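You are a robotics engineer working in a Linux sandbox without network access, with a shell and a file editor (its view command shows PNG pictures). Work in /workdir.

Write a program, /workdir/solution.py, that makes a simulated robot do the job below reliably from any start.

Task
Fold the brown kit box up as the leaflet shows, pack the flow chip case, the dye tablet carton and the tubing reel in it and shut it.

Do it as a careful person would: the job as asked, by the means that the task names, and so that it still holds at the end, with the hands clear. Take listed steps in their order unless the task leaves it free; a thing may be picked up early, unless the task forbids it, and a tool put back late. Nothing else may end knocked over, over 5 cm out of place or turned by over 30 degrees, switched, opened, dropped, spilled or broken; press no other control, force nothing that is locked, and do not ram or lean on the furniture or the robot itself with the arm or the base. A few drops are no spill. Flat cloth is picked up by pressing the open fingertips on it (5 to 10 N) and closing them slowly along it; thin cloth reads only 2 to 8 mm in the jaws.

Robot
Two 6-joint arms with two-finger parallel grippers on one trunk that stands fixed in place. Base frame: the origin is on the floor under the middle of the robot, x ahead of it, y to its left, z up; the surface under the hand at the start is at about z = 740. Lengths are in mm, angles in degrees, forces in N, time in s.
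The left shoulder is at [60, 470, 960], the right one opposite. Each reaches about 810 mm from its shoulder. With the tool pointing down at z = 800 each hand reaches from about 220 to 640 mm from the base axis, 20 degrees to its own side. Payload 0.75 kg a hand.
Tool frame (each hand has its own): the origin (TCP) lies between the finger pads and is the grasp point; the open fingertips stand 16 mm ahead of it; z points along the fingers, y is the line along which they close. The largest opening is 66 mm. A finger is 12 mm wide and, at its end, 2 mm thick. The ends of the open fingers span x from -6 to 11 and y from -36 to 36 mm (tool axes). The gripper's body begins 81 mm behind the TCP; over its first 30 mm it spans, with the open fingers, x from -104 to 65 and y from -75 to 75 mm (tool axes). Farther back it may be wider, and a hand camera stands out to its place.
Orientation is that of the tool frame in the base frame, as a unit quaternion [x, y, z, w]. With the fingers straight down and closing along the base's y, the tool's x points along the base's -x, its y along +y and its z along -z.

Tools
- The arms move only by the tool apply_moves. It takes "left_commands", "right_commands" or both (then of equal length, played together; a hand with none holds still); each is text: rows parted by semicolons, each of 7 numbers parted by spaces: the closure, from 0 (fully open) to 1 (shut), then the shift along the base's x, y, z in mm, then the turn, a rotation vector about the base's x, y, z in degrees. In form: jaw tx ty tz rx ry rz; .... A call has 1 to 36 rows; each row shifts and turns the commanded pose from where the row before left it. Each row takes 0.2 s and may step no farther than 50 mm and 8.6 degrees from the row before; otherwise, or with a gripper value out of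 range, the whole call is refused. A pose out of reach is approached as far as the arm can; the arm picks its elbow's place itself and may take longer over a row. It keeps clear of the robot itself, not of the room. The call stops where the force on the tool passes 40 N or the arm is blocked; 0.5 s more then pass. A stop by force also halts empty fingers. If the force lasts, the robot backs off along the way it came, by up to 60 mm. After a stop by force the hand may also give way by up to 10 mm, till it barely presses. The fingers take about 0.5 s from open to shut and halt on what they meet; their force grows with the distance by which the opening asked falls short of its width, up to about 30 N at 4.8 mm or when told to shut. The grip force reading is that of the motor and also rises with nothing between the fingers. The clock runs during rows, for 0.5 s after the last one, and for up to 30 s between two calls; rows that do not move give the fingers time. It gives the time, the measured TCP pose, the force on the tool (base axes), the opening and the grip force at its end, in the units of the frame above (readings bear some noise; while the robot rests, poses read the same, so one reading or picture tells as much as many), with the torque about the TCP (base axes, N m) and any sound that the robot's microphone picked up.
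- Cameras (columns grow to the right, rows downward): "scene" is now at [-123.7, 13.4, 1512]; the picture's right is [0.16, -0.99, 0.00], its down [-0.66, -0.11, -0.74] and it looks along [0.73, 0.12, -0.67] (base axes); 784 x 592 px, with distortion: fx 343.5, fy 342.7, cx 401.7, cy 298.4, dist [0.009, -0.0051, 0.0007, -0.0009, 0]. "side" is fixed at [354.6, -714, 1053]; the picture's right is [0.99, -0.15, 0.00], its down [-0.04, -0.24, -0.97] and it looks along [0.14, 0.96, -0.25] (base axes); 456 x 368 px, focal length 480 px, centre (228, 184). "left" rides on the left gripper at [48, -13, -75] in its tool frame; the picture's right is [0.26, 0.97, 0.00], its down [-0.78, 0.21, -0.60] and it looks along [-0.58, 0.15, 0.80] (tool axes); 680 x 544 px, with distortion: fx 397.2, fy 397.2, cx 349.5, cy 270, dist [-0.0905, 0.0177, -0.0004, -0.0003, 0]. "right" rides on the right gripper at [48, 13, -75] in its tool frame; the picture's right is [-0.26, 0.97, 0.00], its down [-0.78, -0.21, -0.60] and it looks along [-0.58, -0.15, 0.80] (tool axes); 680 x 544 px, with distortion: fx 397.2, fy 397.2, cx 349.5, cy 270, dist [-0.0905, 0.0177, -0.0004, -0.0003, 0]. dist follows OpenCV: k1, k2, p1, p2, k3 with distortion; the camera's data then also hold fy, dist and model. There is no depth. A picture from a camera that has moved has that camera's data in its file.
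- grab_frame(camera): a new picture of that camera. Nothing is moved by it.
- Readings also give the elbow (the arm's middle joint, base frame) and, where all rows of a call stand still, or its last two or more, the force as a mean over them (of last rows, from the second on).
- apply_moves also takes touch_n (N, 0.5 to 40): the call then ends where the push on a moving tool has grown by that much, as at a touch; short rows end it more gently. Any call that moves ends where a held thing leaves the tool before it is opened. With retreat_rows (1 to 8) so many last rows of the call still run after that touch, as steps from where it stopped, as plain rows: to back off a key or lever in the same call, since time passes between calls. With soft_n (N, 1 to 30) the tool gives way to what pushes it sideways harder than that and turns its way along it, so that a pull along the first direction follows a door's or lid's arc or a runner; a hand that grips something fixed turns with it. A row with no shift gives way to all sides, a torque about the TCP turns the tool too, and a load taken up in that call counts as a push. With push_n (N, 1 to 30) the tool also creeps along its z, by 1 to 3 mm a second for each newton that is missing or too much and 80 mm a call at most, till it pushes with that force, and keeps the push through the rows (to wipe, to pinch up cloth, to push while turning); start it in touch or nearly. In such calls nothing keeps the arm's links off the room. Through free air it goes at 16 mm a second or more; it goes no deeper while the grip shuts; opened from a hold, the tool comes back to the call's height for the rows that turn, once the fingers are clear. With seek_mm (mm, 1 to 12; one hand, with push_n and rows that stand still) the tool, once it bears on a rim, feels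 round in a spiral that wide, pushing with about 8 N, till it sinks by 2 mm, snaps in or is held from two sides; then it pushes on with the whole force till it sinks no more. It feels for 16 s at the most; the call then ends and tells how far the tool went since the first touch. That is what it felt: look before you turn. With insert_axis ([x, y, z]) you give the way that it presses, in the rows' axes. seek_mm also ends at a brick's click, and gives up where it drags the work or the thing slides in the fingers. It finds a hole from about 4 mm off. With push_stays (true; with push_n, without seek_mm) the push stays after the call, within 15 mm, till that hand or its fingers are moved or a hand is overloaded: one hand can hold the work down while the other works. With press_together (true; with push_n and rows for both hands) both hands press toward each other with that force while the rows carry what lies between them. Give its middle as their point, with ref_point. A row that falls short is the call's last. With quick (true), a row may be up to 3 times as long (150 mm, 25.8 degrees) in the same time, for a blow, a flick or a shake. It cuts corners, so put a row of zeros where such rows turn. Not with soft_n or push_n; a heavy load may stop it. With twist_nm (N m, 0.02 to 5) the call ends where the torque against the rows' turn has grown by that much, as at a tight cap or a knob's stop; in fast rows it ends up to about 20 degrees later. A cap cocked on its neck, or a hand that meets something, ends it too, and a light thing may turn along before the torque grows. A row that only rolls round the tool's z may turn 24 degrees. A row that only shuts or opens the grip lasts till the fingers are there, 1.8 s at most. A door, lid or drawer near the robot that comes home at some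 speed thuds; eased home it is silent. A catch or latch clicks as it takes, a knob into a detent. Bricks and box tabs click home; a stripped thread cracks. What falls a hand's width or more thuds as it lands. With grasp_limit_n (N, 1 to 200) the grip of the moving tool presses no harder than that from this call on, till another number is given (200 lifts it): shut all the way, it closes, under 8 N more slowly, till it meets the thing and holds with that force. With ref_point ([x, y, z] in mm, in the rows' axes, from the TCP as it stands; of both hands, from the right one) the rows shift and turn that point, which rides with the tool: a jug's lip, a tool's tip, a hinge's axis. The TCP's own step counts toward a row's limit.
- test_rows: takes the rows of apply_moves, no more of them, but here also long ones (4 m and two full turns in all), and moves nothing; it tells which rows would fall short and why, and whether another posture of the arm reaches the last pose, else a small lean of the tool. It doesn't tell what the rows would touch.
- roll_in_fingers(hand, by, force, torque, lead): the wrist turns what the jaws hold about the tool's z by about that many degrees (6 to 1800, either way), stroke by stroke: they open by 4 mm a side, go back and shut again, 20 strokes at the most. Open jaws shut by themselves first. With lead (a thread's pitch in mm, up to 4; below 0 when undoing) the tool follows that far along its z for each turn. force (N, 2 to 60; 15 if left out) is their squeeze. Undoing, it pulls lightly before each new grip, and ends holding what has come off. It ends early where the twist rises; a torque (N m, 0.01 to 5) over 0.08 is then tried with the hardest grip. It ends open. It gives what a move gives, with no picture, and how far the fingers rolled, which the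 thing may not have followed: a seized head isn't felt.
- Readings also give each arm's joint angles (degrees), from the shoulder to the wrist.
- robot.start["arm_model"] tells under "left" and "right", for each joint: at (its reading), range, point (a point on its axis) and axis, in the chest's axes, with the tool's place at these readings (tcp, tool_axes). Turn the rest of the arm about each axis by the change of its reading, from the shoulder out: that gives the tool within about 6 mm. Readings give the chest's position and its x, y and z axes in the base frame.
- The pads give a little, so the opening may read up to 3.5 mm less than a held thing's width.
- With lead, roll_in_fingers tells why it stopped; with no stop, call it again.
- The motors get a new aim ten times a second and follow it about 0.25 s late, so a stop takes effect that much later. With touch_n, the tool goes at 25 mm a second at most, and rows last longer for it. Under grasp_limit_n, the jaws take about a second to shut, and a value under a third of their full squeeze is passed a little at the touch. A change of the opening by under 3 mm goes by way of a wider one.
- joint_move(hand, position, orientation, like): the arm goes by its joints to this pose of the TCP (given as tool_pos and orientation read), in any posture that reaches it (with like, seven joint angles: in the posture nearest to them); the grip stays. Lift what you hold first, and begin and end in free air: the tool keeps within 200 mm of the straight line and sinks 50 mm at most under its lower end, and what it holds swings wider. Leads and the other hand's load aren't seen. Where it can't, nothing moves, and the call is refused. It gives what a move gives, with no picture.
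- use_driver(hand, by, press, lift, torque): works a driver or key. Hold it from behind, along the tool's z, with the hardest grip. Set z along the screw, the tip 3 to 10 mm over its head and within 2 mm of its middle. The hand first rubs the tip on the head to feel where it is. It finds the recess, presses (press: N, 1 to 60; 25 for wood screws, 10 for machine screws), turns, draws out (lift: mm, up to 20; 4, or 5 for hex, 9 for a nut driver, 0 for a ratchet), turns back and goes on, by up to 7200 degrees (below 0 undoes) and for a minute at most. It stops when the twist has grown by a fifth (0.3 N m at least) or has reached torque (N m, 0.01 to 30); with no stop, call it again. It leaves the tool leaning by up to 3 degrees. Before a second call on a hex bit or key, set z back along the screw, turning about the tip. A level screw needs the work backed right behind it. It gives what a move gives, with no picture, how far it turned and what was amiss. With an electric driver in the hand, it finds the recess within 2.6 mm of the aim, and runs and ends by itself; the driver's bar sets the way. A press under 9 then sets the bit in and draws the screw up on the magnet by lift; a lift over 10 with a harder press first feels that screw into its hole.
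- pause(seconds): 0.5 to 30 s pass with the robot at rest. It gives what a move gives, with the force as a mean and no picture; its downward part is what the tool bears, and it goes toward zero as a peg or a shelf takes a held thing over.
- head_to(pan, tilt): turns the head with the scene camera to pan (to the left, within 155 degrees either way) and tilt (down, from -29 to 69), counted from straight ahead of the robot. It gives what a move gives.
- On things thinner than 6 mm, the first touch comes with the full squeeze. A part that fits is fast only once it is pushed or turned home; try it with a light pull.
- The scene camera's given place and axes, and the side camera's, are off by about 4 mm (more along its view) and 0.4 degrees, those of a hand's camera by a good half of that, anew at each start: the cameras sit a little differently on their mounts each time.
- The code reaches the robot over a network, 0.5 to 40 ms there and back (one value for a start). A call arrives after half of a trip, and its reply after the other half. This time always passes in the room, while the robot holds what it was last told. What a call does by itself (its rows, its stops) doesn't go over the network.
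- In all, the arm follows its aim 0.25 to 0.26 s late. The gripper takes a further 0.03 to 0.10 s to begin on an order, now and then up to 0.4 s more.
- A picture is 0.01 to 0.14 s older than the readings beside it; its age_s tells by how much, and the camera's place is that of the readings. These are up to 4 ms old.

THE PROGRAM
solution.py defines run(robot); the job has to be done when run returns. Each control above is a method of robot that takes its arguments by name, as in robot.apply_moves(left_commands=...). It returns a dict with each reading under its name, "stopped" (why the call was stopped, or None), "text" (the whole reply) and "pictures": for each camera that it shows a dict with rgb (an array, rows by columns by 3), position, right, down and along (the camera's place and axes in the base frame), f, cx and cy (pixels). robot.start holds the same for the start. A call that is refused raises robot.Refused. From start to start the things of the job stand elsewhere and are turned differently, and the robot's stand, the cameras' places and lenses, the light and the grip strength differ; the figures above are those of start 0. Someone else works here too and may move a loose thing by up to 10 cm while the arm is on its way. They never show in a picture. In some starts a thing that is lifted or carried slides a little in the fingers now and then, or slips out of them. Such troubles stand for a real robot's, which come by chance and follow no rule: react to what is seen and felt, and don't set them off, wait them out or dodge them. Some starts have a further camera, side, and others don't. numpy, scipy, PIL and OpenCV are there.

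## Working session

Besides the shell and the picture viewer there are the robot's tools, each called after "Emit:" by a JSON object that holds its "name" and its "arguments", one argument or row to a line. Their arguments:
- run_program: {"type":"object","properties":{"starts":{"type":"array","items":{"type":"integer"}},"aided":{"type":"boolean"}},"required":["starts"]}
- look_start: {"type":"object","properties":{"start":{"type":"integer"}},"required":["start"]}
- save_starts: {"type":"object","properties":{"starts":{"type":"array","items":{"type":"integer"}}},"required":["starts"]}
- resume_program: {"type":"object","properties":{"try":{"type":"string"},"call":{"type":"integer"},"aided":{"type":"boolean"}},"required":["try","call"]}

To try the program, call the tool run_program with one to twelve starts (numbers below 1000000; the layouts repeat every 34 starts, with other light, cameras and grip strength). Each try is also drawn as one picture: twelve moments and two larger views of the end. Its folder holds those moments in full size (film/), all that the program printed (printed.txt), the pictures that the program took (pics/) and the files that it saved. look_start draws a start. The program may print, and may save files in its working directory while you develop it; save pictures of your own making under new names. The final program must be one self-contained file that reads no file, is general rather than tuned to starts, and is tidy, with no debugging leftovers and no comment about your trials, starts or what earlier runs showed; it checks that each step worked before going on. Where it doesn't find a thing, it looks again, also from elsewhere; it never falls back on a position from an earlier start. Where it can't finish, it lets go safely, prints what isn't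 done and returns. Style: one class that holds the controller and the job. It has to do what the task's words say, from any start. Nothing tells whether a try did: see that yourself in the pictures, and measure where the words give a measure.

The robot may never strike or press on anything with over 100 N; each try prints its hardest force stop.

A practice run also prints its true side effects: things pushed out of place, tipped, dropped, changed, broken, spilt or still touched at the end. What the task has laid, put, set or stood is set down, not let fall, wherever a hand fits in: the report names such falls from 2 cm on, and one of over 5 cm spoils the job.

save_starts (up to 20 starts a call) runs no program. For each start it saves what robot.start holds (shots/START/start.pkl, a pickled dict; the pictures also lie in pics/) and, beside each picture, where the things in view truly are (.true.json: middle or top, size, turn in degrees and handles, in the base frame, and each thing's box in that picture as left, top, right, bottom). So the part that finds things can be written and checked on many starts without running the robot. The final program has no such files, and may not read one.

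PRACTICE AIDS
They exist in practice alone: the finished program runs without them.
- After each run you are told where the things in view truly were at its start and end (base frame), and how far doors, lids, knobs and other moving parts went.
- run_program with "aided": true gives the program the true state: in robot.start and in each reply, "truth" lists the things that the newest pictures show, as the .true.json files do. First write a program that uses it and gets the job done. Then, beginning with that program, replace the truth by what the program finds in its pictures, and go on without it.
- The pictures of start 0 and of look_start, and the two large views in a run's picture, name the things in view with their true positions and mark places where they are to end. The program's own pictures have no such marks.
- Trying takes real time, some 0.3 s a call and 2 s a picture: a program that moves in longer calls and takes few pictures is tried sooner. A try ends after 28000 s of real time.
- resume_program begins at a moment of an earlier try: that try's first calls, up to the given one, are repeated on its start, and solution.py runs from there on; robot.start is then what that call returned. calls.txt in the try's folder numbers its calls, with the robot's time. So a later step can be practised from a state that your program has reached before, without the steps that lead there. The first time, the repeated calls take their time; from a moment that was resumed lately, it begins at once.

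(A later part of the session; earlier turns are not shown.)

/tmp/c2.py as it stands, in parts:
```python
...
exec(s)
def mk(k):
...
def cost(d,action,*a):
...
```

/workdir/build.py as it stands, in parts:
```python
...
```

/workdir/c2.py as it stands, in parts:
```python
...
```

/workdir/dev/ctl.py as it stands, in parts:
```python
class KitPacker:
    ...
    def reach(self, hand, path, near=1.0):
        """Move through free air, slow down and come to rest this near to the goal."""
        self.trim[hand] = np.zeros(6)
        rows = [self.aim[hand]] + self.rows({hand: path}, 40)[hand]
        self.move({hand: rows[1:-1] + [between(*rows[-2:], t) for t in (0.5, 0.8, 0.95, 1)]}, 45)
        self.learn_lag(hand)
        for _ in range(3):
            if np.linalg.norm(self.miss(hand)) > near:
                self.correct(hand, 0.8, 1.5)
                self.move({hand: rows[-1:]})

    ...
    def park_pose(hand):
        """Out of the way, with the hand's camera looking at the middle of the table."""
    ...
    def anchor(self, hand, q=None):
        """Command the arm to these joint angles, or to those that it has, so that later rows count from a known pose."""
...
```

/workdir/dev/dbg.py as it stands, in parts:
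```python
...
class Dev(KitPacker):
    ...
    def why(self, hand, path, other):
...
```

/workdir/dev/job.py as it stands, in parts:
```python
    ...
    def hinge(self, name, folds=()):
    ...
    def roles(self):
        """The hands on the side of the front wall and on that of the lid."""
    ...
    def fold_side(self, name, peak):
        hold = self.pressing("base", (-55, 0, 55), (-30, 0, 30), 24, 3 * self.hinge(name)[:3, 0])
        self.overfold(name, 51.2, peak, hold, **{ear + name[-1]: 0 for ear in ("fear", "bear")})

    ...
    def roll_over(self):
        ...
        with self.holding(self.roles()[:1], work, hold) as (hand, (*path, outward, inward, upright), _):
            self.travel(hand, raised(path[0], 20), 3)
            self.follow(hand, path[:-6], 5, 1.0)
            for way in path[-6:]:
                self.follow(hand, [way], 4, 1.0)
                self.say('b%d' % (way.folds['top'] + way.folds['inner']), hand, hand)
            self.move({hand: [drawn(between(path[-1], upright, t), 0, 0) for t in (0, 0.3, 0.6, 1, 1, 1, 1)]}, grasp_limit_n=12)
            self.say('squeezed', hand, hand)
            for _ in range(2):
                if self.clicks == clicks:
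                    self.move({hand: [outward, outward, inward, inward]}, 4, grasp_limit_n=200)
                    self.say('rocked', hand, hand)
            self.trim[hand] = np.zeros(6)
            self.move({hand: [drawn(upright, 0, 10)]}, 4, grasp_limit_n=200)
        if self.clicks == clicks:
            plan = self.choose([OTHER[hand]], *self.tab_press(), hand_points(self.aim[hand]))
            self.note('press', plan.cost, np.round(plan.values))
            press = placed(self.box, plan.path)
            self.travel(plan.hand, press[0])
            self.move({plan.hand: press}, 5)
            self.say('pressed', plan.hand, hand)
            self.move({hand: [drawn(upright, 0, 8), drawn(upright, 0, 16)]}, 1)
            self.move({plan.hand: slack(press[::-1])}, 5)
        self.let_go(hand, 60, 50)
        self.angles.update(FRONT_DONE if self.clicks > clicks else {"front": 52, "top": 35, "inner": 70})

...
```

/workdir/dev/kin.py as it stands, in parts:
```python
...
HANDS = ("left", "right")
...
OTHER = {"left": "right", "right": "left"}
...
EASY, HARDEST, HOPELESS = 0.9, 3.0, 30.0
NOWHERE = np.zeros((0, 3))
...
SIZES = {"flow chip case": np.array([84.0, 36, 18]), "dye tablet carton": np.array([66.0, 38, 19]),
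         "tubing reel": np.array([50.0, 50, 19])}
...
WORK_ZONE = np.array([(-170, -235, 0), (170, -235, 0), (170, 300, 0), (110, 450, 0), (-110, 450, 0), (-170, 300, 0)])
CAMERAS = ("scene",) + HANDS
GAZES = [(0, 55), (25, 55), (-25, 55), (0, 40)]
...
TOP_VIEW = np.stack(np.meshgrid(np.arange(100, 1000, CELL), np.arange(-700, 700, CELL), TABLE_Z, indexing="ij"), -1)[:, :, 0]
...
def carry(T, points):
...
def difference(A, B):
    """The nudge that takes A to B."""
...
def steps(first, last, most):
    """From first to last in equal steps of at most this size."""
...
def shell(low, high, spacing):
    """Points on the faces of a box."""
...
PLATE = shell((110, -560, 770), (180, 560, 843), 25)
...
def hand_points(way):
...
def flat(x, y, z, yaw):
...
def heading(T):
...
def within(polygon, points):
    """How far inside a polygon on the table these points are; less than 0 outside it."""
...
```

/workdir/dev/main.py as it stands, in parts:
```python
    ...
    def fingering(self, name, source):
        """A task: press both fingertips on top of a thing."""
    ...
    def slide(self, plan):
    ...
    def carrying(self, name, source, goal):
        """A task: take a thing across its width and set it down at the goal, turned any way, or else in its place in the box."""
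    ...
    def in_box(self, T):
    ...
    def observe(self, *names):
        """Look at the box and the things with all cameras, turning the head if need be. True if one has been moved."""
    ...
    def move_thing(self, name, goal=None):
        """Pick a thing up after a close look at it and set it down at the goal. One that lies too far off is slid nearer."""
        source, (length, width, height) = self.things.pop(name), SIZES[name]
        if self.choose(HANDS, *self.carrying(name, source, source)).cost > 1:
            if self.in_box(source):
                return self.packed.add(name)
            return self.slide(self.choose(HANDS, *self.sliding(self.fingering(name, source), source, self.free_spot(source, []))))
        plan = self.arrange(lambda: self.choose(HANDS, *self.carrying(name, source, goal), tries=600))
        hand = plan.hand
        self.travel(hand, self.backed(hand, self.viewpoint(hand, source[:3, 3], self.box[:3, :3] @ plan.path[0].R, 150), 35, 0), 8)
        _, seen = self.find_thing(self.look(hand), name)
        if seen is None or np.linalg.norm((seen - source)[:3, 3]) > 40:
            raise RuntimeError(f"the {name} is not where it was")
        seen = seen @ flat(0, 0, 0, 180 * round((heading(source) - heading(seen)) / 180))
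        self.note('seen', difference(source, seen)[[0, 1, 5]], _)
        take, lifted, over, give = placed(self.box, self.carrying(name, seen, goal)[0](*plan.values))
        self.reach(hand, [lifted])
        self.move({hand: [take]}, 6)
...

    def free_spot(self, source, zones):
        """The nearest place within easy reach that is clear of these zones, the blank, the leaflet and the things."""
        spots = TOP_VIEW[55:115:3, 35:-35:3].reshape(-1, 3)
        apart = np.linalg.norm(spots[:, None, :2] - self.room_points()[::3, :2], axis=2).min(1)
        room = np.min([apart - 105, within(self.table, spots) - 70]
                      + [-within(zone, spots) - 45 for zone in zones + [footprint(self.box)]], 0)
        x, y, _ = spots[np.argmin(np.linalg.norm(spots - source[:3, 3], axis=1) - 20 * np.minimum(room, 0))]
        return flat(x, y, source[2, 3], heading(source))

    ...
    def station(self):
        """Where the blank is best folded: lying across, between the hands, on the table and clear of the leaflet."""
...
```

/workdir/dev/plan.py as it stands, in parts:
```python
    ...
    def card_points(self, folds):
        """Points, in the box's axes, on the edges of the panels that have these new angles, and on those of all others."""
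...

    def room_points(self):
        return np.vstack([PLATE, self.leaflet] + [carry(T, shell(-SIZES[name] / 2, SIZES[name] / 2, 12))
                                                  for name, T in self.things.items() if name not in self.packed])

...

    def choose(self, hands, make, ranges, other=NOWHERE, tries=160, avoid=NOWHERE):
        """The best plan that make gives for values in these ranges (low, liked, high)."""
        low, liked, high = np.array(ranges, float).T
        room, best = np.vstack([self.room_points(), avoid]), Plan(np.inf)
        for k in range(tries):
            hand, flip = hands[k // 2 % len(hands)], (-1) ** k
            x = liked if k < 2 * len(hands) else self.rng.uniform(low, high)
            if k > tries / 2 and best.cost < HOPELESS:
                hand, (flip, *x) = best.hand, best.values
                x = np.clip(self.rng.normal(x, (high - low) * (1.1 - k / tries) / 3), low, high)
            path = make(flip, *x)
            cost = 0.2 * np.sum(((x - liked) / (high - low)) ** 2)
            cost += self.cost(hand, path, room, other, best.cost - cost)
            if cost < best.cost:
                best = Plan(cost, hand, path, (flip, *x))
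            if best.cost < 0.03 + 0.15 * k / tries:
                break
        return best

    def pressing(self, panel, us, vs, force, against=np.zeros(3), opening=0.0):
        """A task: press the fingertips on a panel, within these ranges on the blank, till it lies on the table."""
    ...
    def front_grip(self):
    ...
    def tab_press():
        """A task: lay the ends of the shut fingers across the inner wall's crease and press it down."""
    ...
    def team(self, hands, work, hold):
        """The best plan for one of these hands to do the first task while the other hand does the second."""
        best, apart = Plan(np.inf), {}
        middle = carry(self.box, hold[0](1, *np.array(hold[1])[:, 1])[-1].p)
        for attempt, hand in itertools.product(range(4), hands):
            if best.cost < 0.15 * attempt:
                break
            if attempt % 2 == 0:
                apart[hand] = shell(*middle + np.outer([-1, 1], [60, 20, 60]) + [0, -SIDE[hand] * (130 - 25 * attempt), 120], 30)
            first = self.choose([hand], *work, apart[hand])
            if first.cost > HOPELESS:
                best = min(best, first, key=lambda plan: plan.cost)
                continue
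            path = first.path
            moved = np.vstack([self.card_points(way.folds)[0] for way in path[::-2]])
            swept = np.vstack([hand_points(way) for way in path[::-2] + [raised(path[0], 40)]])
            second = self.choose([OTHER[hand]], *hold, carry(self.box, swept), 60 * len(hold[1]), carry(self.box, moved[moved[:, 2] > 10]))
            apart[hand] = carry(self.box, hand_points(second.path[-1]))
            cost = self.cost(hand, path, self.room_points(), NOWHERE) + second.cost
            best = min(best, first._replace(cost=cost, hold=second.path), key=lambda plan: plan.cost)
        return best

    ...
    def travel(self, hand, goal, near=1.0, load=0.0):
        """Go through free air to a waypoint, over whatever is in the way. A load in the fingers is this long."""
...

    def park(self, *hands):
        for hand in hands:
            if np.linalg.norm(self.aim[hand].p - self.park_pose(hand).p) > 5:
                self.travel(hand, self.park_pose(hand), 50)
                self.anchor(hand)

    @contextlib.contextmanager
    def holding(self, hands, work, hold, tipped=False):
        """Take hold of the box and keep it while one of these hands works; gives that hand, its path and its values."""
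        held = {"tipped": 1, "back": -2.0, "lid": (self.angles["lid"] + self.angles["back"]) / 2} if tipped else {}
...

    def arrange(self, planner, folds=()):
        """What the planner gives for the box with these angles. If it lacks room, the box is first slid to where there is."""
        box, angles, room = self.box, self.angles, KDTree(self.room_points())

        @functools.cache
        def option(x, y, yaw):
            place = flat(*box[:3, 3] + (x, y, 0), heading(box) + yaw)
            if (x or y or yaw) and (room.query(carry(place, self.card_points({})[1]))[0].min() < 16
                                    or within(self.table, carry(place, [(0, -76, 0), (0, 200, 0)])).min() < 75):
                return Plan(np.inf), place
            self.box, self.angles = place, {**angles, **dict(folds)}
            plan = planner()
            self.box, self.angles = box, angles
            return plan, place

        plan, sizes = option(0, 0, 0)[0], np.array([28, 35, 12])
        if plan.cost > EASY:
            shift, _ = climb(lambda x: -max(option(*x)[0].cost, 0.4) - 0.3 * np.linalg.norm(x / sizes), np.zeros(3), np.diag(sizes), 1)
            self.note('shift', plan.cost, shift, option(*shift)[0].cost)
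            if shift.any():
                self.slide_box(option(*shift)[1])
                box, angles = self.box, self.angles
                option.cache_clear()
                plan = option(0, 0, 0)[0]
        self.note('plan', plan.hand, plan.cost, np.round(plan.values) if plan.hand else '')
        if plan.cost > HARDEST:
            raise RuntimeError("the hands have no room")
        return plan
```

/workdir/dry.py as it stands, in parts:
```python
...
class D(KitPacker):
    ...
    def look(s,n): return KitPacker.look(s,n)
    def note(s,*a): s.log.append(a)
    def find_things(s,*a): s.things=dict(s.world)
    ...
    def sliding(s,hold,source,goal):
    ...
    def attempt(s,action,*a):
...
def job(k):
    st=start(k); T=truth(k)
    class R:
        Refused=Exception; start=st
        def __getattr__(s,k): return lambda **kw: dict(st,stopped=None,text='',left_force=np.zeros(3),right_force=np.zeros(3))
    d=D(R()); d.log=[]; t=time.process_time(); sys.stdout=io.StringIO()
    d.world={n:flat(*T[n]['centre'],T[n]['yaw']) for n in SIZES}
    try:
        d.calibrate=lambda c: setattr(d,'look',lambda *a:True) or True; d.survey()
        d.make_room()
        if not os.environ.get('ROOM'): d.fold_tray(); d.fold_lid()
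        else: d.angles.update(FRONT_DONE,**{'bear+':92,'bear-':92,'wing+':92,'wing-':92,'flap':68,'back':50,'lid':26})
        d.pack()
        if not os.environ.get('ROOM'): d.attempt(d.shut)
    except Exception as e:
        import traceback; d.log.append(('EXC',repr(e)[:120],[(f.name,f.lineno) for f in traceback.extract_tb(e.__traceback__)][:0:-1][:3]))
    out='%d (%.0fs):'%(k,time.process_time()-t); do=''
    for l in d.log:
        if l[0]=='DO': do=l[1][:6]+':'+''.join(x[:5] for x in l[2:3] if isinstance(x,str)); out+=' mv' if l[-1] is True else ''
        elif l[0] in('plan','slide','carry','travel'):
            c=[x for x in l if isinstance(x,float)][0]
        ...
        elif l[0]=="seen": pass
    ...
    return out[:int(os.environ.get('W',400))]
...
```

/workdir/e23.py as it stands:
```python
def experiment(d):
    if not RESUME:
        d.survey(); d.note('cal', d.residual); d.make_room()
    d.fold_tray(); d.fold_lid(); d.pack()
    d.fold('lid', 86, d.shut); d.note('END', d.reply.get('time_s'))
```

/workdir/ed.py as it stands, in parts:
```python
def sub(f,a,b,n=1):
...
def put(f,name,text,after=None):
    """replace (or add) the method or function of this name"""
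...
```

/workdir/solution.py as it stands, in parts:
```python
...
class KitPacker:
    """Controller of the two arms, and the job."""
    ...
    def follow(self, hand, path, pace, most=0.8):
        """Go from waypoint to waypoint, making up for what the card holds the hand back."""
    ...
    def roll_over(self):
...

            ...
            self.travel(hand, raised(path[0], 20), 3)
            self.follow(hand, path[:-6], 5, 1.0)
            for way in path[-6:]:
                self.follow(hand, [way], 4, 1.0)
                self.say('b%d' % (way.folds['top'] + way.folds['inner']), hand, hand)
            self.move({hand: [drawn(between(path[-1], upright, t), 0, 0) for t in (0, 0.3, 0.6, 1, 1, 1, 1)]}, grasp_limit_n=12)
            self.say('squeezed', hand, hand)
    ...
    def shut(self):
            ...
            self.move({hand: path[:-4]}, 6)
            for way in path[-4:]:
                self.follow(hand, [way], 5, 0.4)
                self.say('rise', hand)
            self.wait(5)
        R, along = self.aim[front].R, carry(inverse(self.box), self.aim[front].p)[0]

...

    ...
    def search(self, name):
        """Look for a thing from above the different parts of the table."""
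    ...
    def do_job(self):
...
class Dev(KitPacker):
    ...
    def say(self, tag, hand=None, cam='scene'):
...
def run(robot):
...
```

```bash
cd /workdir && cat > p.py <<'E'
from ed import *
put('plan','room_points','''
    def room_points(self, but=()):
        return np.vstack([PLATE, self.leaflet] + [carry(T, shell(-SIZES[name] / 2, SIZES[name] / 2, 12))
                                                  for name, T in self.things.items() if name not in (*self.packed, *but)])
''')
sub('plan','def choose(self, hands, make, ranges, other=NOWHERE, tries=160, avoid=NOWHERE):','def choose(self, hands, make, ranges, other=NOWHERE, tries=160, avoid=NOWHERE, but=()):')
sub('plan','np.vstack([self.room_points(), avoid])','np.vstack([self.room_points(but), avoid])')
put('plan','arrange','''
    def swept(self, goal):
        """The part of the table that the box passes over on its way to the goal."""
        points = np.vstack([carry(place, self.card_points({})[1]) for place in (self.box, goal)])
        return cv2.convexHull(np.float32(points[:, :2]))[:, 0]

    def things_near(self, zone, margin):
        return [name for name, T in self.things.items() if name not in self.packed and within(zone, [T[:3, 3]])[0] > -margin]

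    def other_places(self):
        """Where the box can be slid to, on the table and clear of the robot and the leaflet, and what that costs; cheapest first."""
        room, card, places = KDTree(self.room_points(SIZES)), self.card_points({})[1], []

        def gap(place):
            return room.query(carry(place, card), distance_upper_bound=20)[0].min()

        for index in itertools.product(*[range(1 - len(sizes), len(sizes)) for sizes in SHIFTS]):
            x, y, yaw = (np.sign(i) * sizes[abs(i)] for i, sizes in zip(index, SHIFTS))
            *way, place = (flat(*self.box[:3, 3] + (t * x, t * y, 0), heading(self.box) + t * yaw) for t in steps(0, 1, 1 / 6))
            if (any(index) and within(self.table, carry(place, [(0, -76, 0), (0, 200, 0)])).min() > 65
                    and gap(place) > 16 and min(map(gap, way)) >= min(gap(way[0]), 13)):
                places.append((0.3 * np.linalg.norm(index) + 0.5 * len(self.things_near(self.swept(place), 55)), place))
        return sorted(places, key=lambda option: option[0])

    def arrange(self, planner, folds=()):
        """What the planner gives for the box with these angles. If it lacks room, the box is first slid to where there is."""
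        def planned(place):
            kept = self.box, self.angles, self.things
            gone = self.things_near(self.swept(place), 55) if place is not self.box else ()
            self.things = {name: T for name, T in self.things.items() if name not in gone}
            self.box, self.angles = place, {**self.angles, **dict(folds)}
            plan = planner()
            self.box, self.angles, self.things = kept
            return plan

        plan, goal = planned(self.box), None
        least = plan.cost
        for effort, place in self.other_places() if least > EASY else ():
            if effort + 0.4 < least and (cost := effort + max(planned(place).cost, 0.4)) < least:
                cost += max(self.shifting(place).cost - EASY, 0)
                least, goal = (cost, place) if cost < least else (least, goal)
        if goal is not None:
            self.note('shift', plan.cost, np.round([*goal[:2, 3], heading(goal) % 360]), least)
            (self.make_room if self.things_near(self.swept(goal), 55) else self.slide_box)(goal)
            plan = planned(self.box)
        self.note('plan', plan.hand, plan.cost, np.round(plan.values) if plan.hand else '')
        if plan.cost > HARDEST:
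            raise RuntimeError("the hands have no room")
        return plan
''')
sub('kin','CAMERAS = (','SHIFTS = (0, 25, 50, 85), (0, 35, 70, 130, 200, 270), (0, 12, 24)  # by how much the box is slid in x, y and yaw\nCAMERAS = (')
put('main','slide_box','''
    def shifting(self, goal):
        """The plan to slide the box by its front wall, or till that is locked with a hand pressed on either end."""
        if self.angles["front"] > 80:
            return self.choose(HANDS, *self.sliding(self.front_grip(), self.box, goal))
        ends = (-170, -150, -40) if self.angles["front"] < 8 else (-45, -35, -10), (85, 105, 115)
        return self.team(self.roles()[:1], *[self.sliding(self.pressing("base", (-60, 0, 60), vs, 5), self.box, goal) for vs in ends])

    def slide_box(self, goal):
        self.slide(self.shifting(goal))
        self.box = goal
        self.observe()
''')
sub('main','''        source, (length, width, height) = self.things.pop(name), SIZES[name]
        if self.choose(HANDS, *self.carrying(name, source, source)).cost > 1:
            if self.in_box(source):
                return self.packed.add(name)
            return self.slide(self.choose(HANDS, *self.sliding(self.fingering(name, source), source, self.free_spot(source, []))))
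        plan = self.arrange(lambda: self.choose(HANDS, *self.carrying(name, source, goal), tries=600))
        hand = plan.hand
''','''        source, length = self.things[name], SIZES[name][0]

        def planned(task):
            return self.choose(HANDS, *task, tries=600, but=[name])

        if planned(self.carrying(name, source, source)).cost > 1:
            if self.in_box(source):
                return self.packed.add(name)
            return self.slide(planned(self.sliding(self.fingering(name, source), source, self.free_spot(name, []))))
        plan = self.arrange(lambda: planned(self.carrying(name, source, goal)), slide=goal is None)
        hand = plan.hand
        self.things.pop(name, None)
''')
sub('plan','def arrange(self, planner, folds=()):','def arrange(self, planner, folds=(), slide=True):')
sub('plan','if least > EASY else ()','if slide and least > EASY else ()')
sub('main','''    def free_spot(self, source, zones):
        """The nearest place within easy reach that is clear of these zones, the blank, the leaflet and the things."""
        spots = TOP_VIEW[55:115:3, 35:-35:3].reshape(-1, 3)
        apart = np.linalg.norm(spots[:, None, :2] - self.room_points()[::3, :2], axis=2).min(1)''','''    def free_spot(self, name, zones):
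        """The place within easy reach nearest to a thing that is clear of these zones, the blank, the leaflet and the other things."""
        source, spots = self.things[name], TOP_VIEW[55:115:3, 35:-35:3].reshape(-1, 3)
        apart = np.linalg.norm(spots[:, None, :2] - self.room_points([name])[::3, :2], axis=2).min(1)''')
put('main','make_room','''
    def make_room(self, goal=None):
        """Put the things out of the way and slide the blank to the goal, or else to its station."""
        goal, slides = self.station() if goal is None else goal, 0
        self.note('station', goal[:2, 3], heading(goal))
        for _ in range(10):
            zones = [carry(goal, WORK_ZONE), self.swept(goal)]
            hindering = [name for zone in zones for name in self.things_near(zone, 25)]
            if hindering:
                self.attempt(self.move_thing, hindering[0], self.free_spot(hindering[0], zones))
            elif np.abs(difference(goal, self.box) / (7, 12, 9, 9, 9, 3)).max() > 1 + slides / 3:
                slides += 1
                self.attempt(self.slide_box, goal)
            else:
                return
            self.observe()
''')
sub('job','''        if self.clicks == clicks:
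            plan = self.choose([OTHER[hand]], *self.tab_press(), hand_points(self.aim[hand]))
''','''        plan = self.choose([OTHER[hand]], *self.tab_press(), hand_points(self.aim[hand]))
        if self.clicks == clicks and plan.cost < HARDEST:
''')
sub('job','for _ in range(2):\n                if self.clicks','for _ in range(3):\n                if self.clicks')
E
python3 p.py && time OMP_NUM_THREADS=1 W=700 timeout 570 python3 dry.py 21 32
```

```text
21 (211s): @320,60,180 start_:side+<4.2 370,60,168> @370,60,168 fold_e:fear+<1.3 370,25,192> fold_e:fear-<2.4 345,25,180> [roll_o: press 2.351219264802524 [ -1. ] roll_o:/travel=1.6 [roll_o: EXC RuntimeError('no free way for the left hand') [('travel', 1039), ('park', 1046), ('attempt', 1613)]]
32 (36s): @315,60,180 start_:side-=3.9 [start_:side- SETBACK the hands have no room] start_:side-=4.0 [start_:side- SETBACK the hands have no room] start_:side-=4.0 [start_:side- SETBACK the hands have no room] start_:side-=3.9 [start_:side- SETBACK the hands have no room] start_:side-=3.9 [start_:side- SETBACK the hands have no room] [start_:side- EXC RuntimeError('the side- panel does not stay folded') [('fold', 1626), ('fold_tray', 1677)]]
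real	3m32.390s
user	4m7.066s
sys	0m0.230s
```

```bash
cd /workdir && cat > p.py <<'E'
from ed import *
put('plan','park','''
    def park(self, *hands):
        """Take these hands out of the way; one that finds no way goes after the other."""
        for turn_, hand in enumerate(hands * 2):
            with contextlib.suppress(*[RuntimeError] * (turn_ < len(hands))):
                if np.linalg.norm(self.aim[hand].p - self.park_pose(hand).p) > 5:
                    self.travel(hand, self.park_pose(hand), 50)
                    self.anchor(hand)
''')
sub('plan','turn_','k',0)
E
python3 p.py; cat > t16.py <<'E'
exec(open('/workdir/c2.py').read())
import sys
d=mk(32); d.angles['lid']=34
P=d.other_places(); print(len(P))
def one(p):
    e,pl=p; d.box=pl; c=cost(d,d.start_side,'side-')
    old=d.angles; d.angles={**old,'tipped':1,'back':-2,'lid':17}; w=d.why(c.hand,c.path,NOWHERE); d.angles=old
    return '%d,%d,%d e%.1f c%.1f %s'%(*pl[:2,3],heading(pl)%360,e,c.cost,w)
for o in mp.Pool(2).imap(one,P[:30]): print(o)
print()
for o in mp.Pool(2).imap(one,[(0,flat(x,y,740,yaw)) for x,y,yaw in [(290,60,180),(300,60,180),(315,190,180),(315,260,180),(315,330,180),(300,190,180),(300,260,174),(300,260,186)]]): print(o)
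E
OMP_NUM_THREADS=1 python3 t16.py
```

```text
2
315,-70,180 e0.9 c4.4 q 0.6 room 4.0 card 0.2
315,-210,192 e1.5 c50.5 no reach

290,60,180 e0.0 c0.5 room 0.5 card 0.2
300,60,180 e0.0 c1.5 room 1.5
315,190,180 e0.0 c2.8 room 2.4 card 1.3
315,260,180 e0.0 c0.2 
315,330,180 e0.0 c0.1 
300,190,180 e0.0 c1.2 room 0.8 card 1.1
300,260,174 e0.0 c0.3 card 0.2
300,260,185 e0.0 c0.1 
```

```bash
cd /workdir && cat > p.py <<'E'
from ed import *
put('plan','other_places','''
    def other_places(self, folds):
        """Where the box can be slid to, on the table and clear of the robot and the leaflet, and what that costs; cheapest first."""
        leaflet, card, places = KDTree(self.leaflet), np.vstack([*self.card_points({}), *self.card_points(folds)]), []

        def gap(place):
            points = carry(place, card)
            to_plate = points[points[:, 2] > PLATE[:, 2].min(), 0].min(initial=999) - PLATE[:, 0].max()
            return min(leaflet.query(points, distance_upper_bound=20)[0].min(), to_plate + 18)

        for index in itertools.product(*[range(1 - len(sizes), len(sizes)) for sizes in SHIFTS]):
            x, y, yaw = (np.sign(i) * sizes[abs(i)] for i, sizes in zip(index, SHIFTS))
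            *way, place = (flat(*self.box[:3, 3] + (t * x, t * y, 0), heading(self.box) + t * yaw) for t in steps(0, 1, 1 / 6))
            if (any(index) and within(self.table, carry(place, [(0, -76, 0), (0, 200, 0)])).min() > 60
                    and gap(place) > 16 and min(map(gap, way)) >= min(gap(way[0]), 13)):
                places.append((0.3 * np.linalg.norm(index) + 0.5 * len(self.things_near(self.swept(place), 55)), place))
        return sorted(places, key=lambda option: option[0])
''')
sub('plan','self.other_places() if','self.other_places(dict(folds)) if')
E
python3 p.py;  time OMP_NUM_THREADS=1 W=900 timeout 570 python3 dry.py 32 21
```

```text
real	9m30.013s
user	0m0.585s
sys	0m0.067s
```

```bash
cd /workdir && pkill -f dry.py; python3 - <<'E'
s=open('dry.py').read()
s=s.replace("def note(s,*a): s.log.append(a)","def note(s,*a): s.log.append(a); hasattr(s,'f') and print('%d'%time.process_time(),*['%.1f'%x if isinstance(x,float) else x for x in a],file=s.f,flush=True)")
s=s.replace("d=D(R()); d.log=[]; t=time","d=D(R()); d.log=[]; d.f=open('/tmp/dry/%d.txt'%k,'w'); t=time")
open('dry.py','w').write(s)
E
(OMP_NUM_THREADS=1 W=900 timeout 300 python3 dry.py 32 21); cut -c1-100 /tmp/dry/32.txt | head -60; echo; cut -c1-100 /tmp/dry/21.txt | tail -32
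```

```text
1 station [315.  60.] 180.0
1 DO move_thing tubing reel
1 plan right 0.0 [-1.  0.  0.  0.]
1 seen [0. 0. 0.] 1
1 DO slide_box
2 slide left 0.1 [   1.  -13. -160.   -2.   -7.  -15.]
2 DO cock_lid 70
2 plan right 0.1 [ 1.  8. 25. 21. 54.]
3 DO start_side side-
21 shift 3.9 [315. 260. 180.] 2.6
21 station [315. 260.] 180.0
21 DO move_thing flow chip case
21 plan left 0.0 [1. 0. 0. 0.]
21 seen [0. 0. 0.] 1
21 DO move_thing dye tablet carton
21 plan left 0.0 [1. 0. 0. 0.]
22 seen [0. 0. 0.] 1
22 DO slide_box
23 slide left 0.5 [  -1.   22. -167.   34.   -6.   48.]
25 plan left 0.2 [-1. 38. 15. 33.]
25 DO fold_side side- 146
53 shift 49.9 [315. 225. 180.] 1.3
54 slide left 0.2 [  -1.    9. -163.   34.    2.  -83.]
58 plan left 0.9 [ 1. 25.  0. 38. 40.]
59 DO start_side side+
81 shift 4.4 [365. 260. 168.] 1.6
82 slide left 0.4 [  -1.  -14. -148.   21.  -30.   30.]
87 plan left 0.9 [ -1. -52.  15. -44.]
88 DO fold_side side+ 146

169 plan right 0.5 [1. 2. 2.]
171 DO lead_panel wing+ 24
171 plan right 0.1 [ 1. 31. 71.]
172 DO lead_panel wing- 24
173 plan right 0.2 [  1. -30. -64.]
173 DO lead_panel flap 20
174 plan right 0.1 [ 1. 13. 22.]
174 DO fold_on_lid wing+ 153
253 shift 2.2 [370.  95. 180.] 0.8
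253 slide left 0.1 [1. 0. 0.]
260 plan right 0.7 [ 1. 12.  0. 40. 42.]
261 DO fold_on_lid wing- 153
263 plan right 0.2 [  1. -25.   3. -31.  38.]
264 DO fold_on_lid flap 114
264 plan right 0.2 [ 1. 14. 20. 24. 42.]
265 DO raise_back 80
272 plan right 0.8 [1. 0. 0.]
273 DO move_thing flow chip case
273 plan left 0.0 [1. 0. 0. 0.]
273 seen [0. 0. 0.] 1
274 DO move_thing dye tablet carton
274 plan left 0.0 [-1.  0.  0.  0.]
274 seen [0. 0. 0.] 1
274 DO move_thing tubing reel
284 shift 2.7 [345.  60. 168.] 1.0
284 slide left 0.1 [1. 0. 0.]
285 plan right 0.5 [  -1.   -2.   86. -180.]
285 seen [0. 0. 0.] 1
286 travel right 0.9
287 travel right 0.9
287 DO shut
287 plan right 0.0 [-1. -5.  8.]
```

```bash
cd /workdir && cat > t16.py <<'E'
exec(open('/workdir/c2.py').read())
import sys
d=mk(32); d.angles.update({'lid':14,'side-':83,'side+':35}); d.box=flat(365,260,740,168)
P=d.other_places({}); print(len(P))
def one(p):
    e,pl=p; d.box=pl; t=time.time(); c=cost(d,d.fold_side,'side+',146)
    w=d.why(c.hand,c.path,NOWHERE)+' / '+(d.why(OTHER[c.hand],c.hold,NOWHERE) if c.hold else '')
    return '%d,%d,%d e%.1f c%.1f %s %s %ds'%(*pl[:2,3],heading(pl)%360,e,c.cost,c.hand[0],w,time.time()-t)
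for o in mp.Pool(2).imap(one,[p for p in P if p[1][1,3]<250][:24]): print(o)
E
OMP_NUM_THREADS=1 python3 t16.py
```

```text
36
340,225,180 e0.5 c5.7 r q 0.7 room 7.0 /  7s
315,225,180 e0.7 c5.5 r q 0.8 room 6.6 /  7s
340,190,180 e0.7 c5.2 r q 0.8 room 4.5 /  9s
315,190,180 e0.9 c4.8 r q 0.4 room 6.1 /  8s
340,130,180 e1.0 c4.9 r room 3.5 / room 0.4 9s
315,130,180 e1.1 c5.0 r room 6.2 /  9s
340,60,180 e1.3 c4.8 l room 3.0 /  10s
315,60,180 e1.4 c5.7 r room 5.9 / card 0.2 8s
340,-10,180 e1.6 c4.8 l room 3.1 / room 0.4 10s
315,-10,180 e1.6 c5.9 r room 5.9 / room 0.5 card 0.4 10s
```

```bash
cd /workdir && cat > p.py <<'E'
from ed import *
sub('job','''        hold = self.pressing("base", (-55, 0, 55), (-30, 0, 30), 24, 3 * self.hinge(name)[:3, 0])
''','''        inward = min(abs(self.box[1, 3]) / 7, 35)
        hold = self.pressing("base", (-55, 0, 55), np.add((-30, 0, 30), inward), 24, 3 * self.hinge(name)[:3, 0])
''')
sub('plan','''            if first.cost > HOPELESS:
                best = min(best, first, key=lambda plan: plan.cost)
                continue
            path = first.path
''','''            path, alone = first.path, self.cost(hand, first.path, self.room_points(), NOWHERE)
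            if alone > min(best.cost, HARDEST):
                best = min(best, first._replace(cost=alone + HARDEST), key=lambda plan: plan.cost)
                continue
''')
sub('plan','''            cost = self.cost(hand, path, self.room_points(), NOWHERE) + second.cost
            best = min(best, first._replace(cost=cost, hold=second.path), key=lambda plan: plan.cost)''','''            best = min(best, first._replace(cost=alone + second.cost, hold=second.path), key=lambda plan: plan.cost)''')
E
python3 p.py; (OMP_NUM_THREADS=1 W=900 timeout 420 python3 dry.py 32 7); grep -vE "seen|DO (slide|move)" /tmp/dry/32.txt | cut -c1-70 | tail -n +14 | tr '\n' ';'
```

```text
25 plan left 0.9 [ 1. 14.  4. 35. 45.];25 DO start_side side+;41 shift 7.5 [365. 260. 168.] 1.5;41 slide left 0.4 [  1.  29. -98.   5. -17.   2.];44 plan left 0.9 [ -1. -52.  15. -44.];44 DO fold_side side+ 146;200 shift 49.9 [340. 225. 168.] 2.8;201 slide left 0.4 [   1.    0. -150.    0.    0.    0.];207 plan left 2.4 [ -1. -22.   0. -40.  49.];208 DO fold_ear fear+ 150;266 shift 2.8 [340. 190. 180.] 1.7;267 slide left 0.1 [   1.    0. -150.    0.    0.    0.];268 plan left 1.4 [  1.  44.  28. -34.   0.];269 DO fold_ear fear- 150;293 shift 50.2 [290. 120. 180.] 1.2;293 slide left 0.1 [   1.    0. -150.    0.    0.    0.];296 plan left 0.5 [ -1.  44.  35.   2. -15.];297 DO raise_front;297 plan left 0.1 [ -1.   0.  23. -20.  42.];298 DO roll_over;299 plan left 0.2 [-1. 38. 20. 15.];301 DO fold_ear bear+ 161;320 shift 2.4 [315. 120. 180.] 0.7;320 slide left 0.1 [-1.  0.  0.];321 plan right 0.3 [  1.  37. -20. -18.   4.];322 DO fold_ear bear- 161;325 plan right 0.4 [ -1.  36. -25.  12. -13.];326 DO raise_back 91;330 plan right 0.5 [1. 2. 1.];331 DO lead_panel wing+ 24;331 plan right 0.1 [ 1. 31. 69.];332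 DO lead_panel wing- 24;
```

```bash
cd /workdir && pkill -f dry.py; cat > p.py <<'E'
from ed import *
sub('job','''            self.follow(hand, path[:-6], 5, 1.0)
            for way in path[-6:]:
                self.follow(hand, [way], 4, 1.0)
                self.say('b%d' % (way.folds['top'] + way.folds['inner']), hand, hand)
''','''            self.follow(hand, path[:-6], 5, 1.0)
            self.follow(hand, path[-6:], 4, 1.0)
''')
sub('job','''            for way in path[-4:]:
                self.follow(hand, [way], 5, 0.4)
                self.say('rise', hand)
''','''            self.follow(hand, path[-4:], 5, 0.4)
            self.say('rise', hand)
''')
E
python3 p.py; cat > final.py <<'E'
# the finished file: the sources without the notes
import re,sys
src=''.join(open('dev/'+f+'.py').read() for f in ('kin','ctl','vis','plan','job','main'))
src=''.join(l for l in src.splitlines(True) if not re.match(r' *(self\.(note|say)\(|self\.(score|residual) =|return T, cover|import (pickle|time)\b)',l))
src=open('dev/head.py').read()+src.rstrip('\n')+'\n\n\ndef run(robot):\n    KitPacker(robot).do_job()\n'
assert not re.search(r'self\.(note|say|score|residual)|pickle|truth',src); compile(src,'s','exec')
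open(sys.argv[1] if sys.argv[1:] else 'solution.py','w').write(src); print(len(src.splitlines()),'lines; longest',max(map(len,src.splitlines())))
E
cat > dev/head.py <<'E'
"""Folds the brown kit box, packs the flow chip case, the dye tablet carton and the tubing reel in it and shuts it.

The arms are first calibrated by looking at the flat blank. For each fold one hand holds the box while the other
bends a panel farther than it is to stand, since card springs back. After each step a jointed model of the box is
fitted to the cameras' pictures, and the step is done again unless the panel is seen to rest where it should.
"""
E
python3 final.py /tmp/final.py; python3 -m pyflakes /tmp/final.py 2>&1 | head; tail -3 /tmp/dry/7.txt; cp -r dev old/dev_1120; (OMP_NUM_THREADS=1 W=1200 nohup python3 dry.py 14 18 7 23 30 32 0 1 2 3 4 5 6 8 9 10 11 12 13 15 16 17 19 20 21 22 24 25 26 27 28 29 31 33 > /tmp/dry_all2.txt 2>&1 &); sleep 100; tail -2 /tmp/dry/14.txt; python3 build.py e23.py
```

```text
1699 lines; longest 148
python3.13: No module named pyflakes
304 seen [0. 0. 0.] 1
306 DO shut
306 plan left 0.0 [1. 0. 0.]
65 DO shut
65 plan right 0.0 [1. 0. 0.]
```

Emit:
{"name": "run_program", "arguments": {
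  "starts": [4,7,16,21,22,23,25,27,28,29,30,32],
  "aided": true
}}

```text
start 4: the program ran to its end; ended at 1911 s after 847 calls; force stops 0; side effects: none; picture: runs/060_start4/film.png
truly, at the start (base frame, mm): brown kit box middle [340.0, 18.0, 741.0], turned 19.0 degrees; flow chip case middle [450.0, 328.0, 749.0], turned -151.0 degrees; brown kit box inside top [340.0, 19.0, 743.0], turned 19.0 degrees; dye tablet carton middle [303.0, 400.0, 749.0], turned -50.0 degrees; tubing reel middle [484.0, -228.0, 749.0], turned -80.0 degrees; brown kit box right lid wing middle [366.0, 240.0, 741.0], turned to 0.0 degrees (shut 90.0, open 0.0); brown kit box right back ear middle [409.0, 149.0, 741.0], turned to 0.0 degrees (shut 90.0, open 0.0); brown kit box left side middle [239.0, -17.0, 741.0], turned to 0.0 degrees (shut 90.0, open 0.0); brown kit box lid flap middle [246.0, 294.0, 741.0], turned to 0.0 degrees (shut 90.0, open 0.0); brown kit box left front ear middle [272.0, -114.0, 741.0], turned to -0.0 degrees (shut 90.0, open 0.0); brown kit box lid middle [276.0, 206.0, 741.0], turned to -0.0 degrees (shut 90.0, open 0.0); brown kit box front wall middle [373.0, -79.0, 741.0], turned to -0.0 degrees (shut 90.0, open 0.0); brown kit box wall top middle [383.0, -106.0, 741.0], turned to -0.0 degrees (shut 90.0, open 0.0); brown kit box left back ear middle [206.0, 79.0, 741.0], turned to 0.0 degrees (shut 90.0, open 0.0); brown kit box inner wall middle [392.0, -133.0, 741.0], turned to -0.0 degrees (shut 90.0, open 0.0); brown kit box back wall middle [307.0, 114.0, 741.0], turned to -0.0 degrees (shut 90.0, open 0.0)
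truly, at the end (base frame, mm): brown kit box middle [384.0, -8.0, 741.0], turned 1.0 degrees; flow chip case middle [351.0, -19.0, 752.0], turned -87.0 degrees; brown kit box inside top [384.0, -6.0, 743.0], turned 1.0 degrees; dye tablet carton middle [414.0, -28.0, 752.0], turned -179.0 degrees; tubing reel middle [412.0, 31.0, 752.0], turned -159.0 degrees; brown kit box wall top middle [385.0, -81.0, 793.0], turned to 81.5 degrees (shut 90.0, open 0.0); brown kit box left front ear middle [333.0, -82.0, 767.0], turned to 89.6 degrees (shut 90.0, open 0.0); brown kit box front wall middle [385.0, -85.0, 767.0], turned to 89.5 degrees (shut 90.0, open 0.0); brown kit box inner wall middle [385.0, -78.0, 768.0], turned to 97.6 degrees (shut 90.0, open 0.0); brown kit box lid flap middle [385.0, -73.0, 767.0], turned to 85.5 degrees (shut 90.0, open 0.0); brown kit box back wall middle [382.0, 70.0, 767.0], turned to 87.7 degrees (shut 90.0, open 0.0); brown kit box left back ear middle [330.0, 64.0, 767.0], turned to 90.4 degrees (shut 90.0, open 0.0); brown kit box right front ear middle [438.0, -80.0, 767.0], turned to 89.6 degrees (shut 90.0, open 0.0); brown kit box right back ear middle [436.0, 66.0, 767.0], turned to 90.2 degrees (shut 90.0, open 0.0); brown kit box lid middle [384.0, -1.0, 790.0], turned to 94.2 degrees (shut 90.0, open 0.0); brown kit box left side middle [302.0, -10.0, 767.0], turned to 89.7 degrees (shut 90.0, open 0.0)
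truly, parts that move: brown kit box right lid wing turns from 90 (shut) to 0 (open) degrees: 0 at the start, 0 to 157.4 on the way, 93 at the end; brown kit box right back ear turns from 90 (shut) to 0 (open) degrees: 0 at the start, -8.7 to 153.3 on the way, 90.2 at the end; brown kit box left side turns from 90 (shut) to 0 (open) degrees: 0 at the start, 0 to 143.6 on the way, 89.7 at the end; brown kit box lid flap turns from 90 (shut) to 0 (open) degrees: 0 at the start, 0 to 128.4 on the way, 85.5 at the end; brown kit box left front ear turns from 90 (shut) to 0 (open) degrees: -0 at the start, -20.7 to 150.1 on the way, 89.6 at the end; brown kit box lid turns from 90 (shut) to 0 (open) degrees: -0 at the start, -0 to 94.2 on the way, 94.2 at the end; brown kit box front wall turns from 90 (shut) to 0 (open) degrees: -0 at the start, -0.2 to 91.4 on the way, 89.5 at the end; brown kit box wall top turns from 90 (shut) to 0 (open) degrees: -0 at the start, -0.1 to 97 on the way, 81.5 at the end
Setback: the tubing reel is not in the fingers

start 7: the program ran to its end; ended at 2126 s after 940 calls; force stops 0; side effects: none; picture: runs/060_start7/film.png
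truly, at the start (base frame, mm): brown kit box middle [347.0, -63.0, 741.0], turned -22.0 degrees; flow chip case middle [396.0, 352.0, 749.0], turned -76.0 degrees; brown kit box inside top [348.0, -61.0, 743.0], turned -22.0 degrees; dye tablet carton middle [325.0, 283.0, 749.0], turned -95.0 degrees; tubing reel middle [309.0, -350.0, 749.0], turned 3.0 degrees; brown kit box left lid wing middle [334.0, 161.0, 741.0], turned to 0.0 degrees (shut 90.0, open 0.0); brown kit box lid flap middle [457.0, 208.0, 741.0], turned to 0.0 degrees (shut 90.0, open 0.0); brown kit box lid middle [422.0, 122.0, 741.0], turned to 0.0 degrees (shut 90.0, open 0.0); brown kit box front wall middle [308.0, -157.0, 741.0], turned to -0.0 degrees (shut 90.0, open 0.0); brown kit box wall top middle [298.0, -184.0, 741.0], turned to -0.0 degrees (shut 90.0, open 0.0); brown kit box inner wall middle [287.0, -210.0, 741.0], turned to 0.0 degrees (shut 90.0, open 0.0); brown kit box right front ear middle [407.0, -198.0, 741.0], turned to -0.0 degrees (shut 90.0, open 0.0); brown kit box left front ear middle [209.0, -117.0, 741.0], turned to -0.0 degrees (shut 90.0, open 0.0); brown kit box left back ear middle [286.0, 72.0, 741.0], turned to 0.0 degrees (shut 90.0, open 0.0); brown kit box right side middle [446.0, -103.0, 741.0], turned to -0.0 degrees (shut 90.0, open 0.0); brown kit box back wall middle [385.0, 32.0, 741.0], turned to -0.0 degrees (shut 90.0, open 0.0)
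truly, at the end (base frame, mm): brown kit box middle [391.0, -4.0, 741.0], turned 0.0 degrees; flow chip case middle [356.0, -28.0, 752.0], turned -83.0 degrees; brown kit box inside top [391.0, -3.0, 743.0], turned 0.0 degrees; dye tablet carton middle [426.0, -37.0, 752.0], turned 177.0 degrees; tubing reel middle [425.0, 7.0, 752.0], turned -59.0 degrees; brown kit box inner wall middle [390.0, -129.0, 782.0], turned to 56.6 degrees (shut 90.0, open 0.0); brown kit box wall top middle [390.0, -133.0, 755.0], turned to 35.8 degrees (shut 90.0, open 0.0); brown kit box lid flap middle [390.0, -49.0, 871.0], turned to 71.8 degrees (shut 90.0, open 0.0); brown kit box left front ear middle [335.0, -86.0, 769.0], turned to 71.8 degrees (shut 90.0, open 0.0); brown kit box front wall middle [390.0, -106.0, 747.0], turned to 12.7 degrees (shut 90.0, open 0.0); brown kit box left back ear middle [336.0, 70.0, 769.0], turned to 88.6 degrees (shut 90.0, open 0.0); brown kit box back wall middle [391.0, 76.0, 767.0], turned to 82.1 degrees (shut 90.0, open 0.0); brown kit box lid middle [391.0, 24.0, 837.0], turned to 58.7 degrees (shut 90.0, open 0.0); brown kit box right front ear middle [446.0, -88.0, 769.0], turned to 70.9 degrees (shut 90.0, open 0.0); brown kit box right back ear middle [446.0, 69.0, 769.0], turned to 88.6 degrees (shut 90.0, open 0.0); brown kit box left lid wing middle [313.0, 10.0, 824.0], turned to 88.1 degrees (shut 90.0, open 0.0)
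truly, parts that move: brown kit box left lid wing turns from 90 (shut) to 0 (open) degrees: 0 at the start, -0.3 to 156.4 on the way, 88.1 at the end; brown kit box lid flap turns from 90 (shut) to 0 (open) degrees: 0 at the start, -0.9 to 122.2 on the way, 71.8 at the end; brown kit box lid turns from 90 (shut) to 0 (open) degrees: 0 at the start, 0 to 94.2 on the way, 58.7 at the end; brown kit box front wall turns from 90 (shut) to 0 (open) degrees: -0 at the start, -0.2 to 92.6 on the way, 12.7 at the end; brown kit box wall top turns from 90 (shut) to 0 (open) degrees: -0 at the start, -0.1 to 80.5 on the way, 35.8 at the end; brown kit box inner wall turns from 90 (shut) to 0 (open) degrees: 0 at the start, 0 to 120.1 on the way, 56.6 at the end; brown kit box right front ear turns from 90 (shut) to 0 (open) degrees: -0 at the start, -9.2 to 149.7 on the way, 70.9 at the end; brown kit box left front ear turns from 90 (shut) to 0 (open) degrees: -0 at the start, -9.6 to 151.4 on the way, 71.8 at the end
Setback: the flow chip case is not in the fingers
Setback: the hands have no room

start 16: the program ran to its end; ended at 1785 s after 805 calls; force stops 0; side effects: none; picture: runs/060_start16/film.png
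truly, at the start (base frame, mm): brown kit box middle [348.0, 130.0, 741.0], turned 154.0 degrees; flow chip case middle [569.0, 272.0, 749.0], turned -50.0 degrees; brown kit box inside top [347.0, 129.0, 743.0], turned 154.0 degrees; dye tablet carton middle [346.0, 414.0, 749.0], turned 8.0 degrees; tubing reel middle [565.0, -316.0, 749.0], turned -107.0 degrees; brown kit box lid middle [261.0, -49.0, 741.0], turned to -0.0 degrees (shut 90.0, open 0.0); brown kit box back wall middle [303.0, 38.0, 741.0], turned to -0.0 degrees (shut 90.0, open 0.0); brown kit box left lid wing middle [346.0, -94.0, 741.0], turned to 0.0 degrees (shut 90.0, open 0.0); brown kit box left back ear middle [400.0, -8.0, 741.0], turned to 0.0 degrees (shut 90.0, open 0.0); brown kit box right lid wing middle [173.0, -10.0, 741.0], turned to 0.0 degrees (shut 90.0, open 0.0); brown kit box lid flap middle [220.0, -132.0, 741.0], turned to 0.0 degrees (shut 90.0, open 0.0); brown kit box right back ear middle [207.0, 85.0, 741.0], turned to 0.0 degrees (shut 90.0, open 0.0); brown kit box inner wall middle [418.0, 274.0, 741.0], turned to -0.0 degrees (shut 90.0, open 0.0); brown kit box left side middle [444.0, 83.0, 741.0], turned to -0.0 degrees (shut 90.0, open 0.0); brown kit box wall top middle [405.0, 248.0, 741.0], turned to -0.0 degrees (shut 90.0, open 0.0); brown kit box right side middle [252.0, 177.0, 741.0], turned to -0.0 degrees (shut 90.0, open 0.0)
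truly, at the end (base frame, mm): brown kit box middle [392.0, 22.0, 741.0], turned -178.0 degrees; flow chip case middle [361.0, 27.0, 752.0], turned -89.0 degrees; brown kit box inside top [392.0, 20.0, 743.0], turned -178.0 degrees; dye tablet carton middle [421.0, 44.0, 752.0], turned -179.0 degrees; tubing reel middle [421.0, -11.0, 752.0], turned -105.0 degrees; brown kit box wall top middle [390.0, 95.0, 793.0], turned to 80.6 degrees (shut 90.0, open 0.0); brown kit box front wall middle [390.0, 99.0, 767.0], turned to 89.5 degrees (shut 90.0, open 0.0); brown kit box right front ear middle [338.0, 94.0, 767.0], turned to 89.6 degrees (shut 90.0, open 0.0); brown kit box inner wall middle [390.0, 92.0, 768.0], turned to 98.5 degrees (shut 90.0, open 0.0); brown kit box lid flap middle [390.0, 87.0, 765.0], turned to 84.9 degrees (shut 90.0, open 0.0); brown kit box left front ear middle [442.0, 97.0, 767.0], turned to 89.6 degrees (shut 90.0, open 0.0); brown kit box right back ear middle [341.0, -53.0, 767.0], turned to 89.9 degrees (shut 90.0, open 0.0); brown kit box back wall middle [394.0, -56.0, 767.0], turned to 87.7 degrees (shut 90.0, open 0.0); brown kit box left back ear middle [447.0, -50.0, 767.0], turned to 89.9 degrees (shut 90.0, open 0.0); brown kit box lid middle [392.0, 15.0, 789.0], turned to 94.9 degrees (shut 90.0, open 0.0); brown kit box right side middle [310.0, 20.0, 767.0], turned to 89.7 degrees (shut 90.0, open 0.0)
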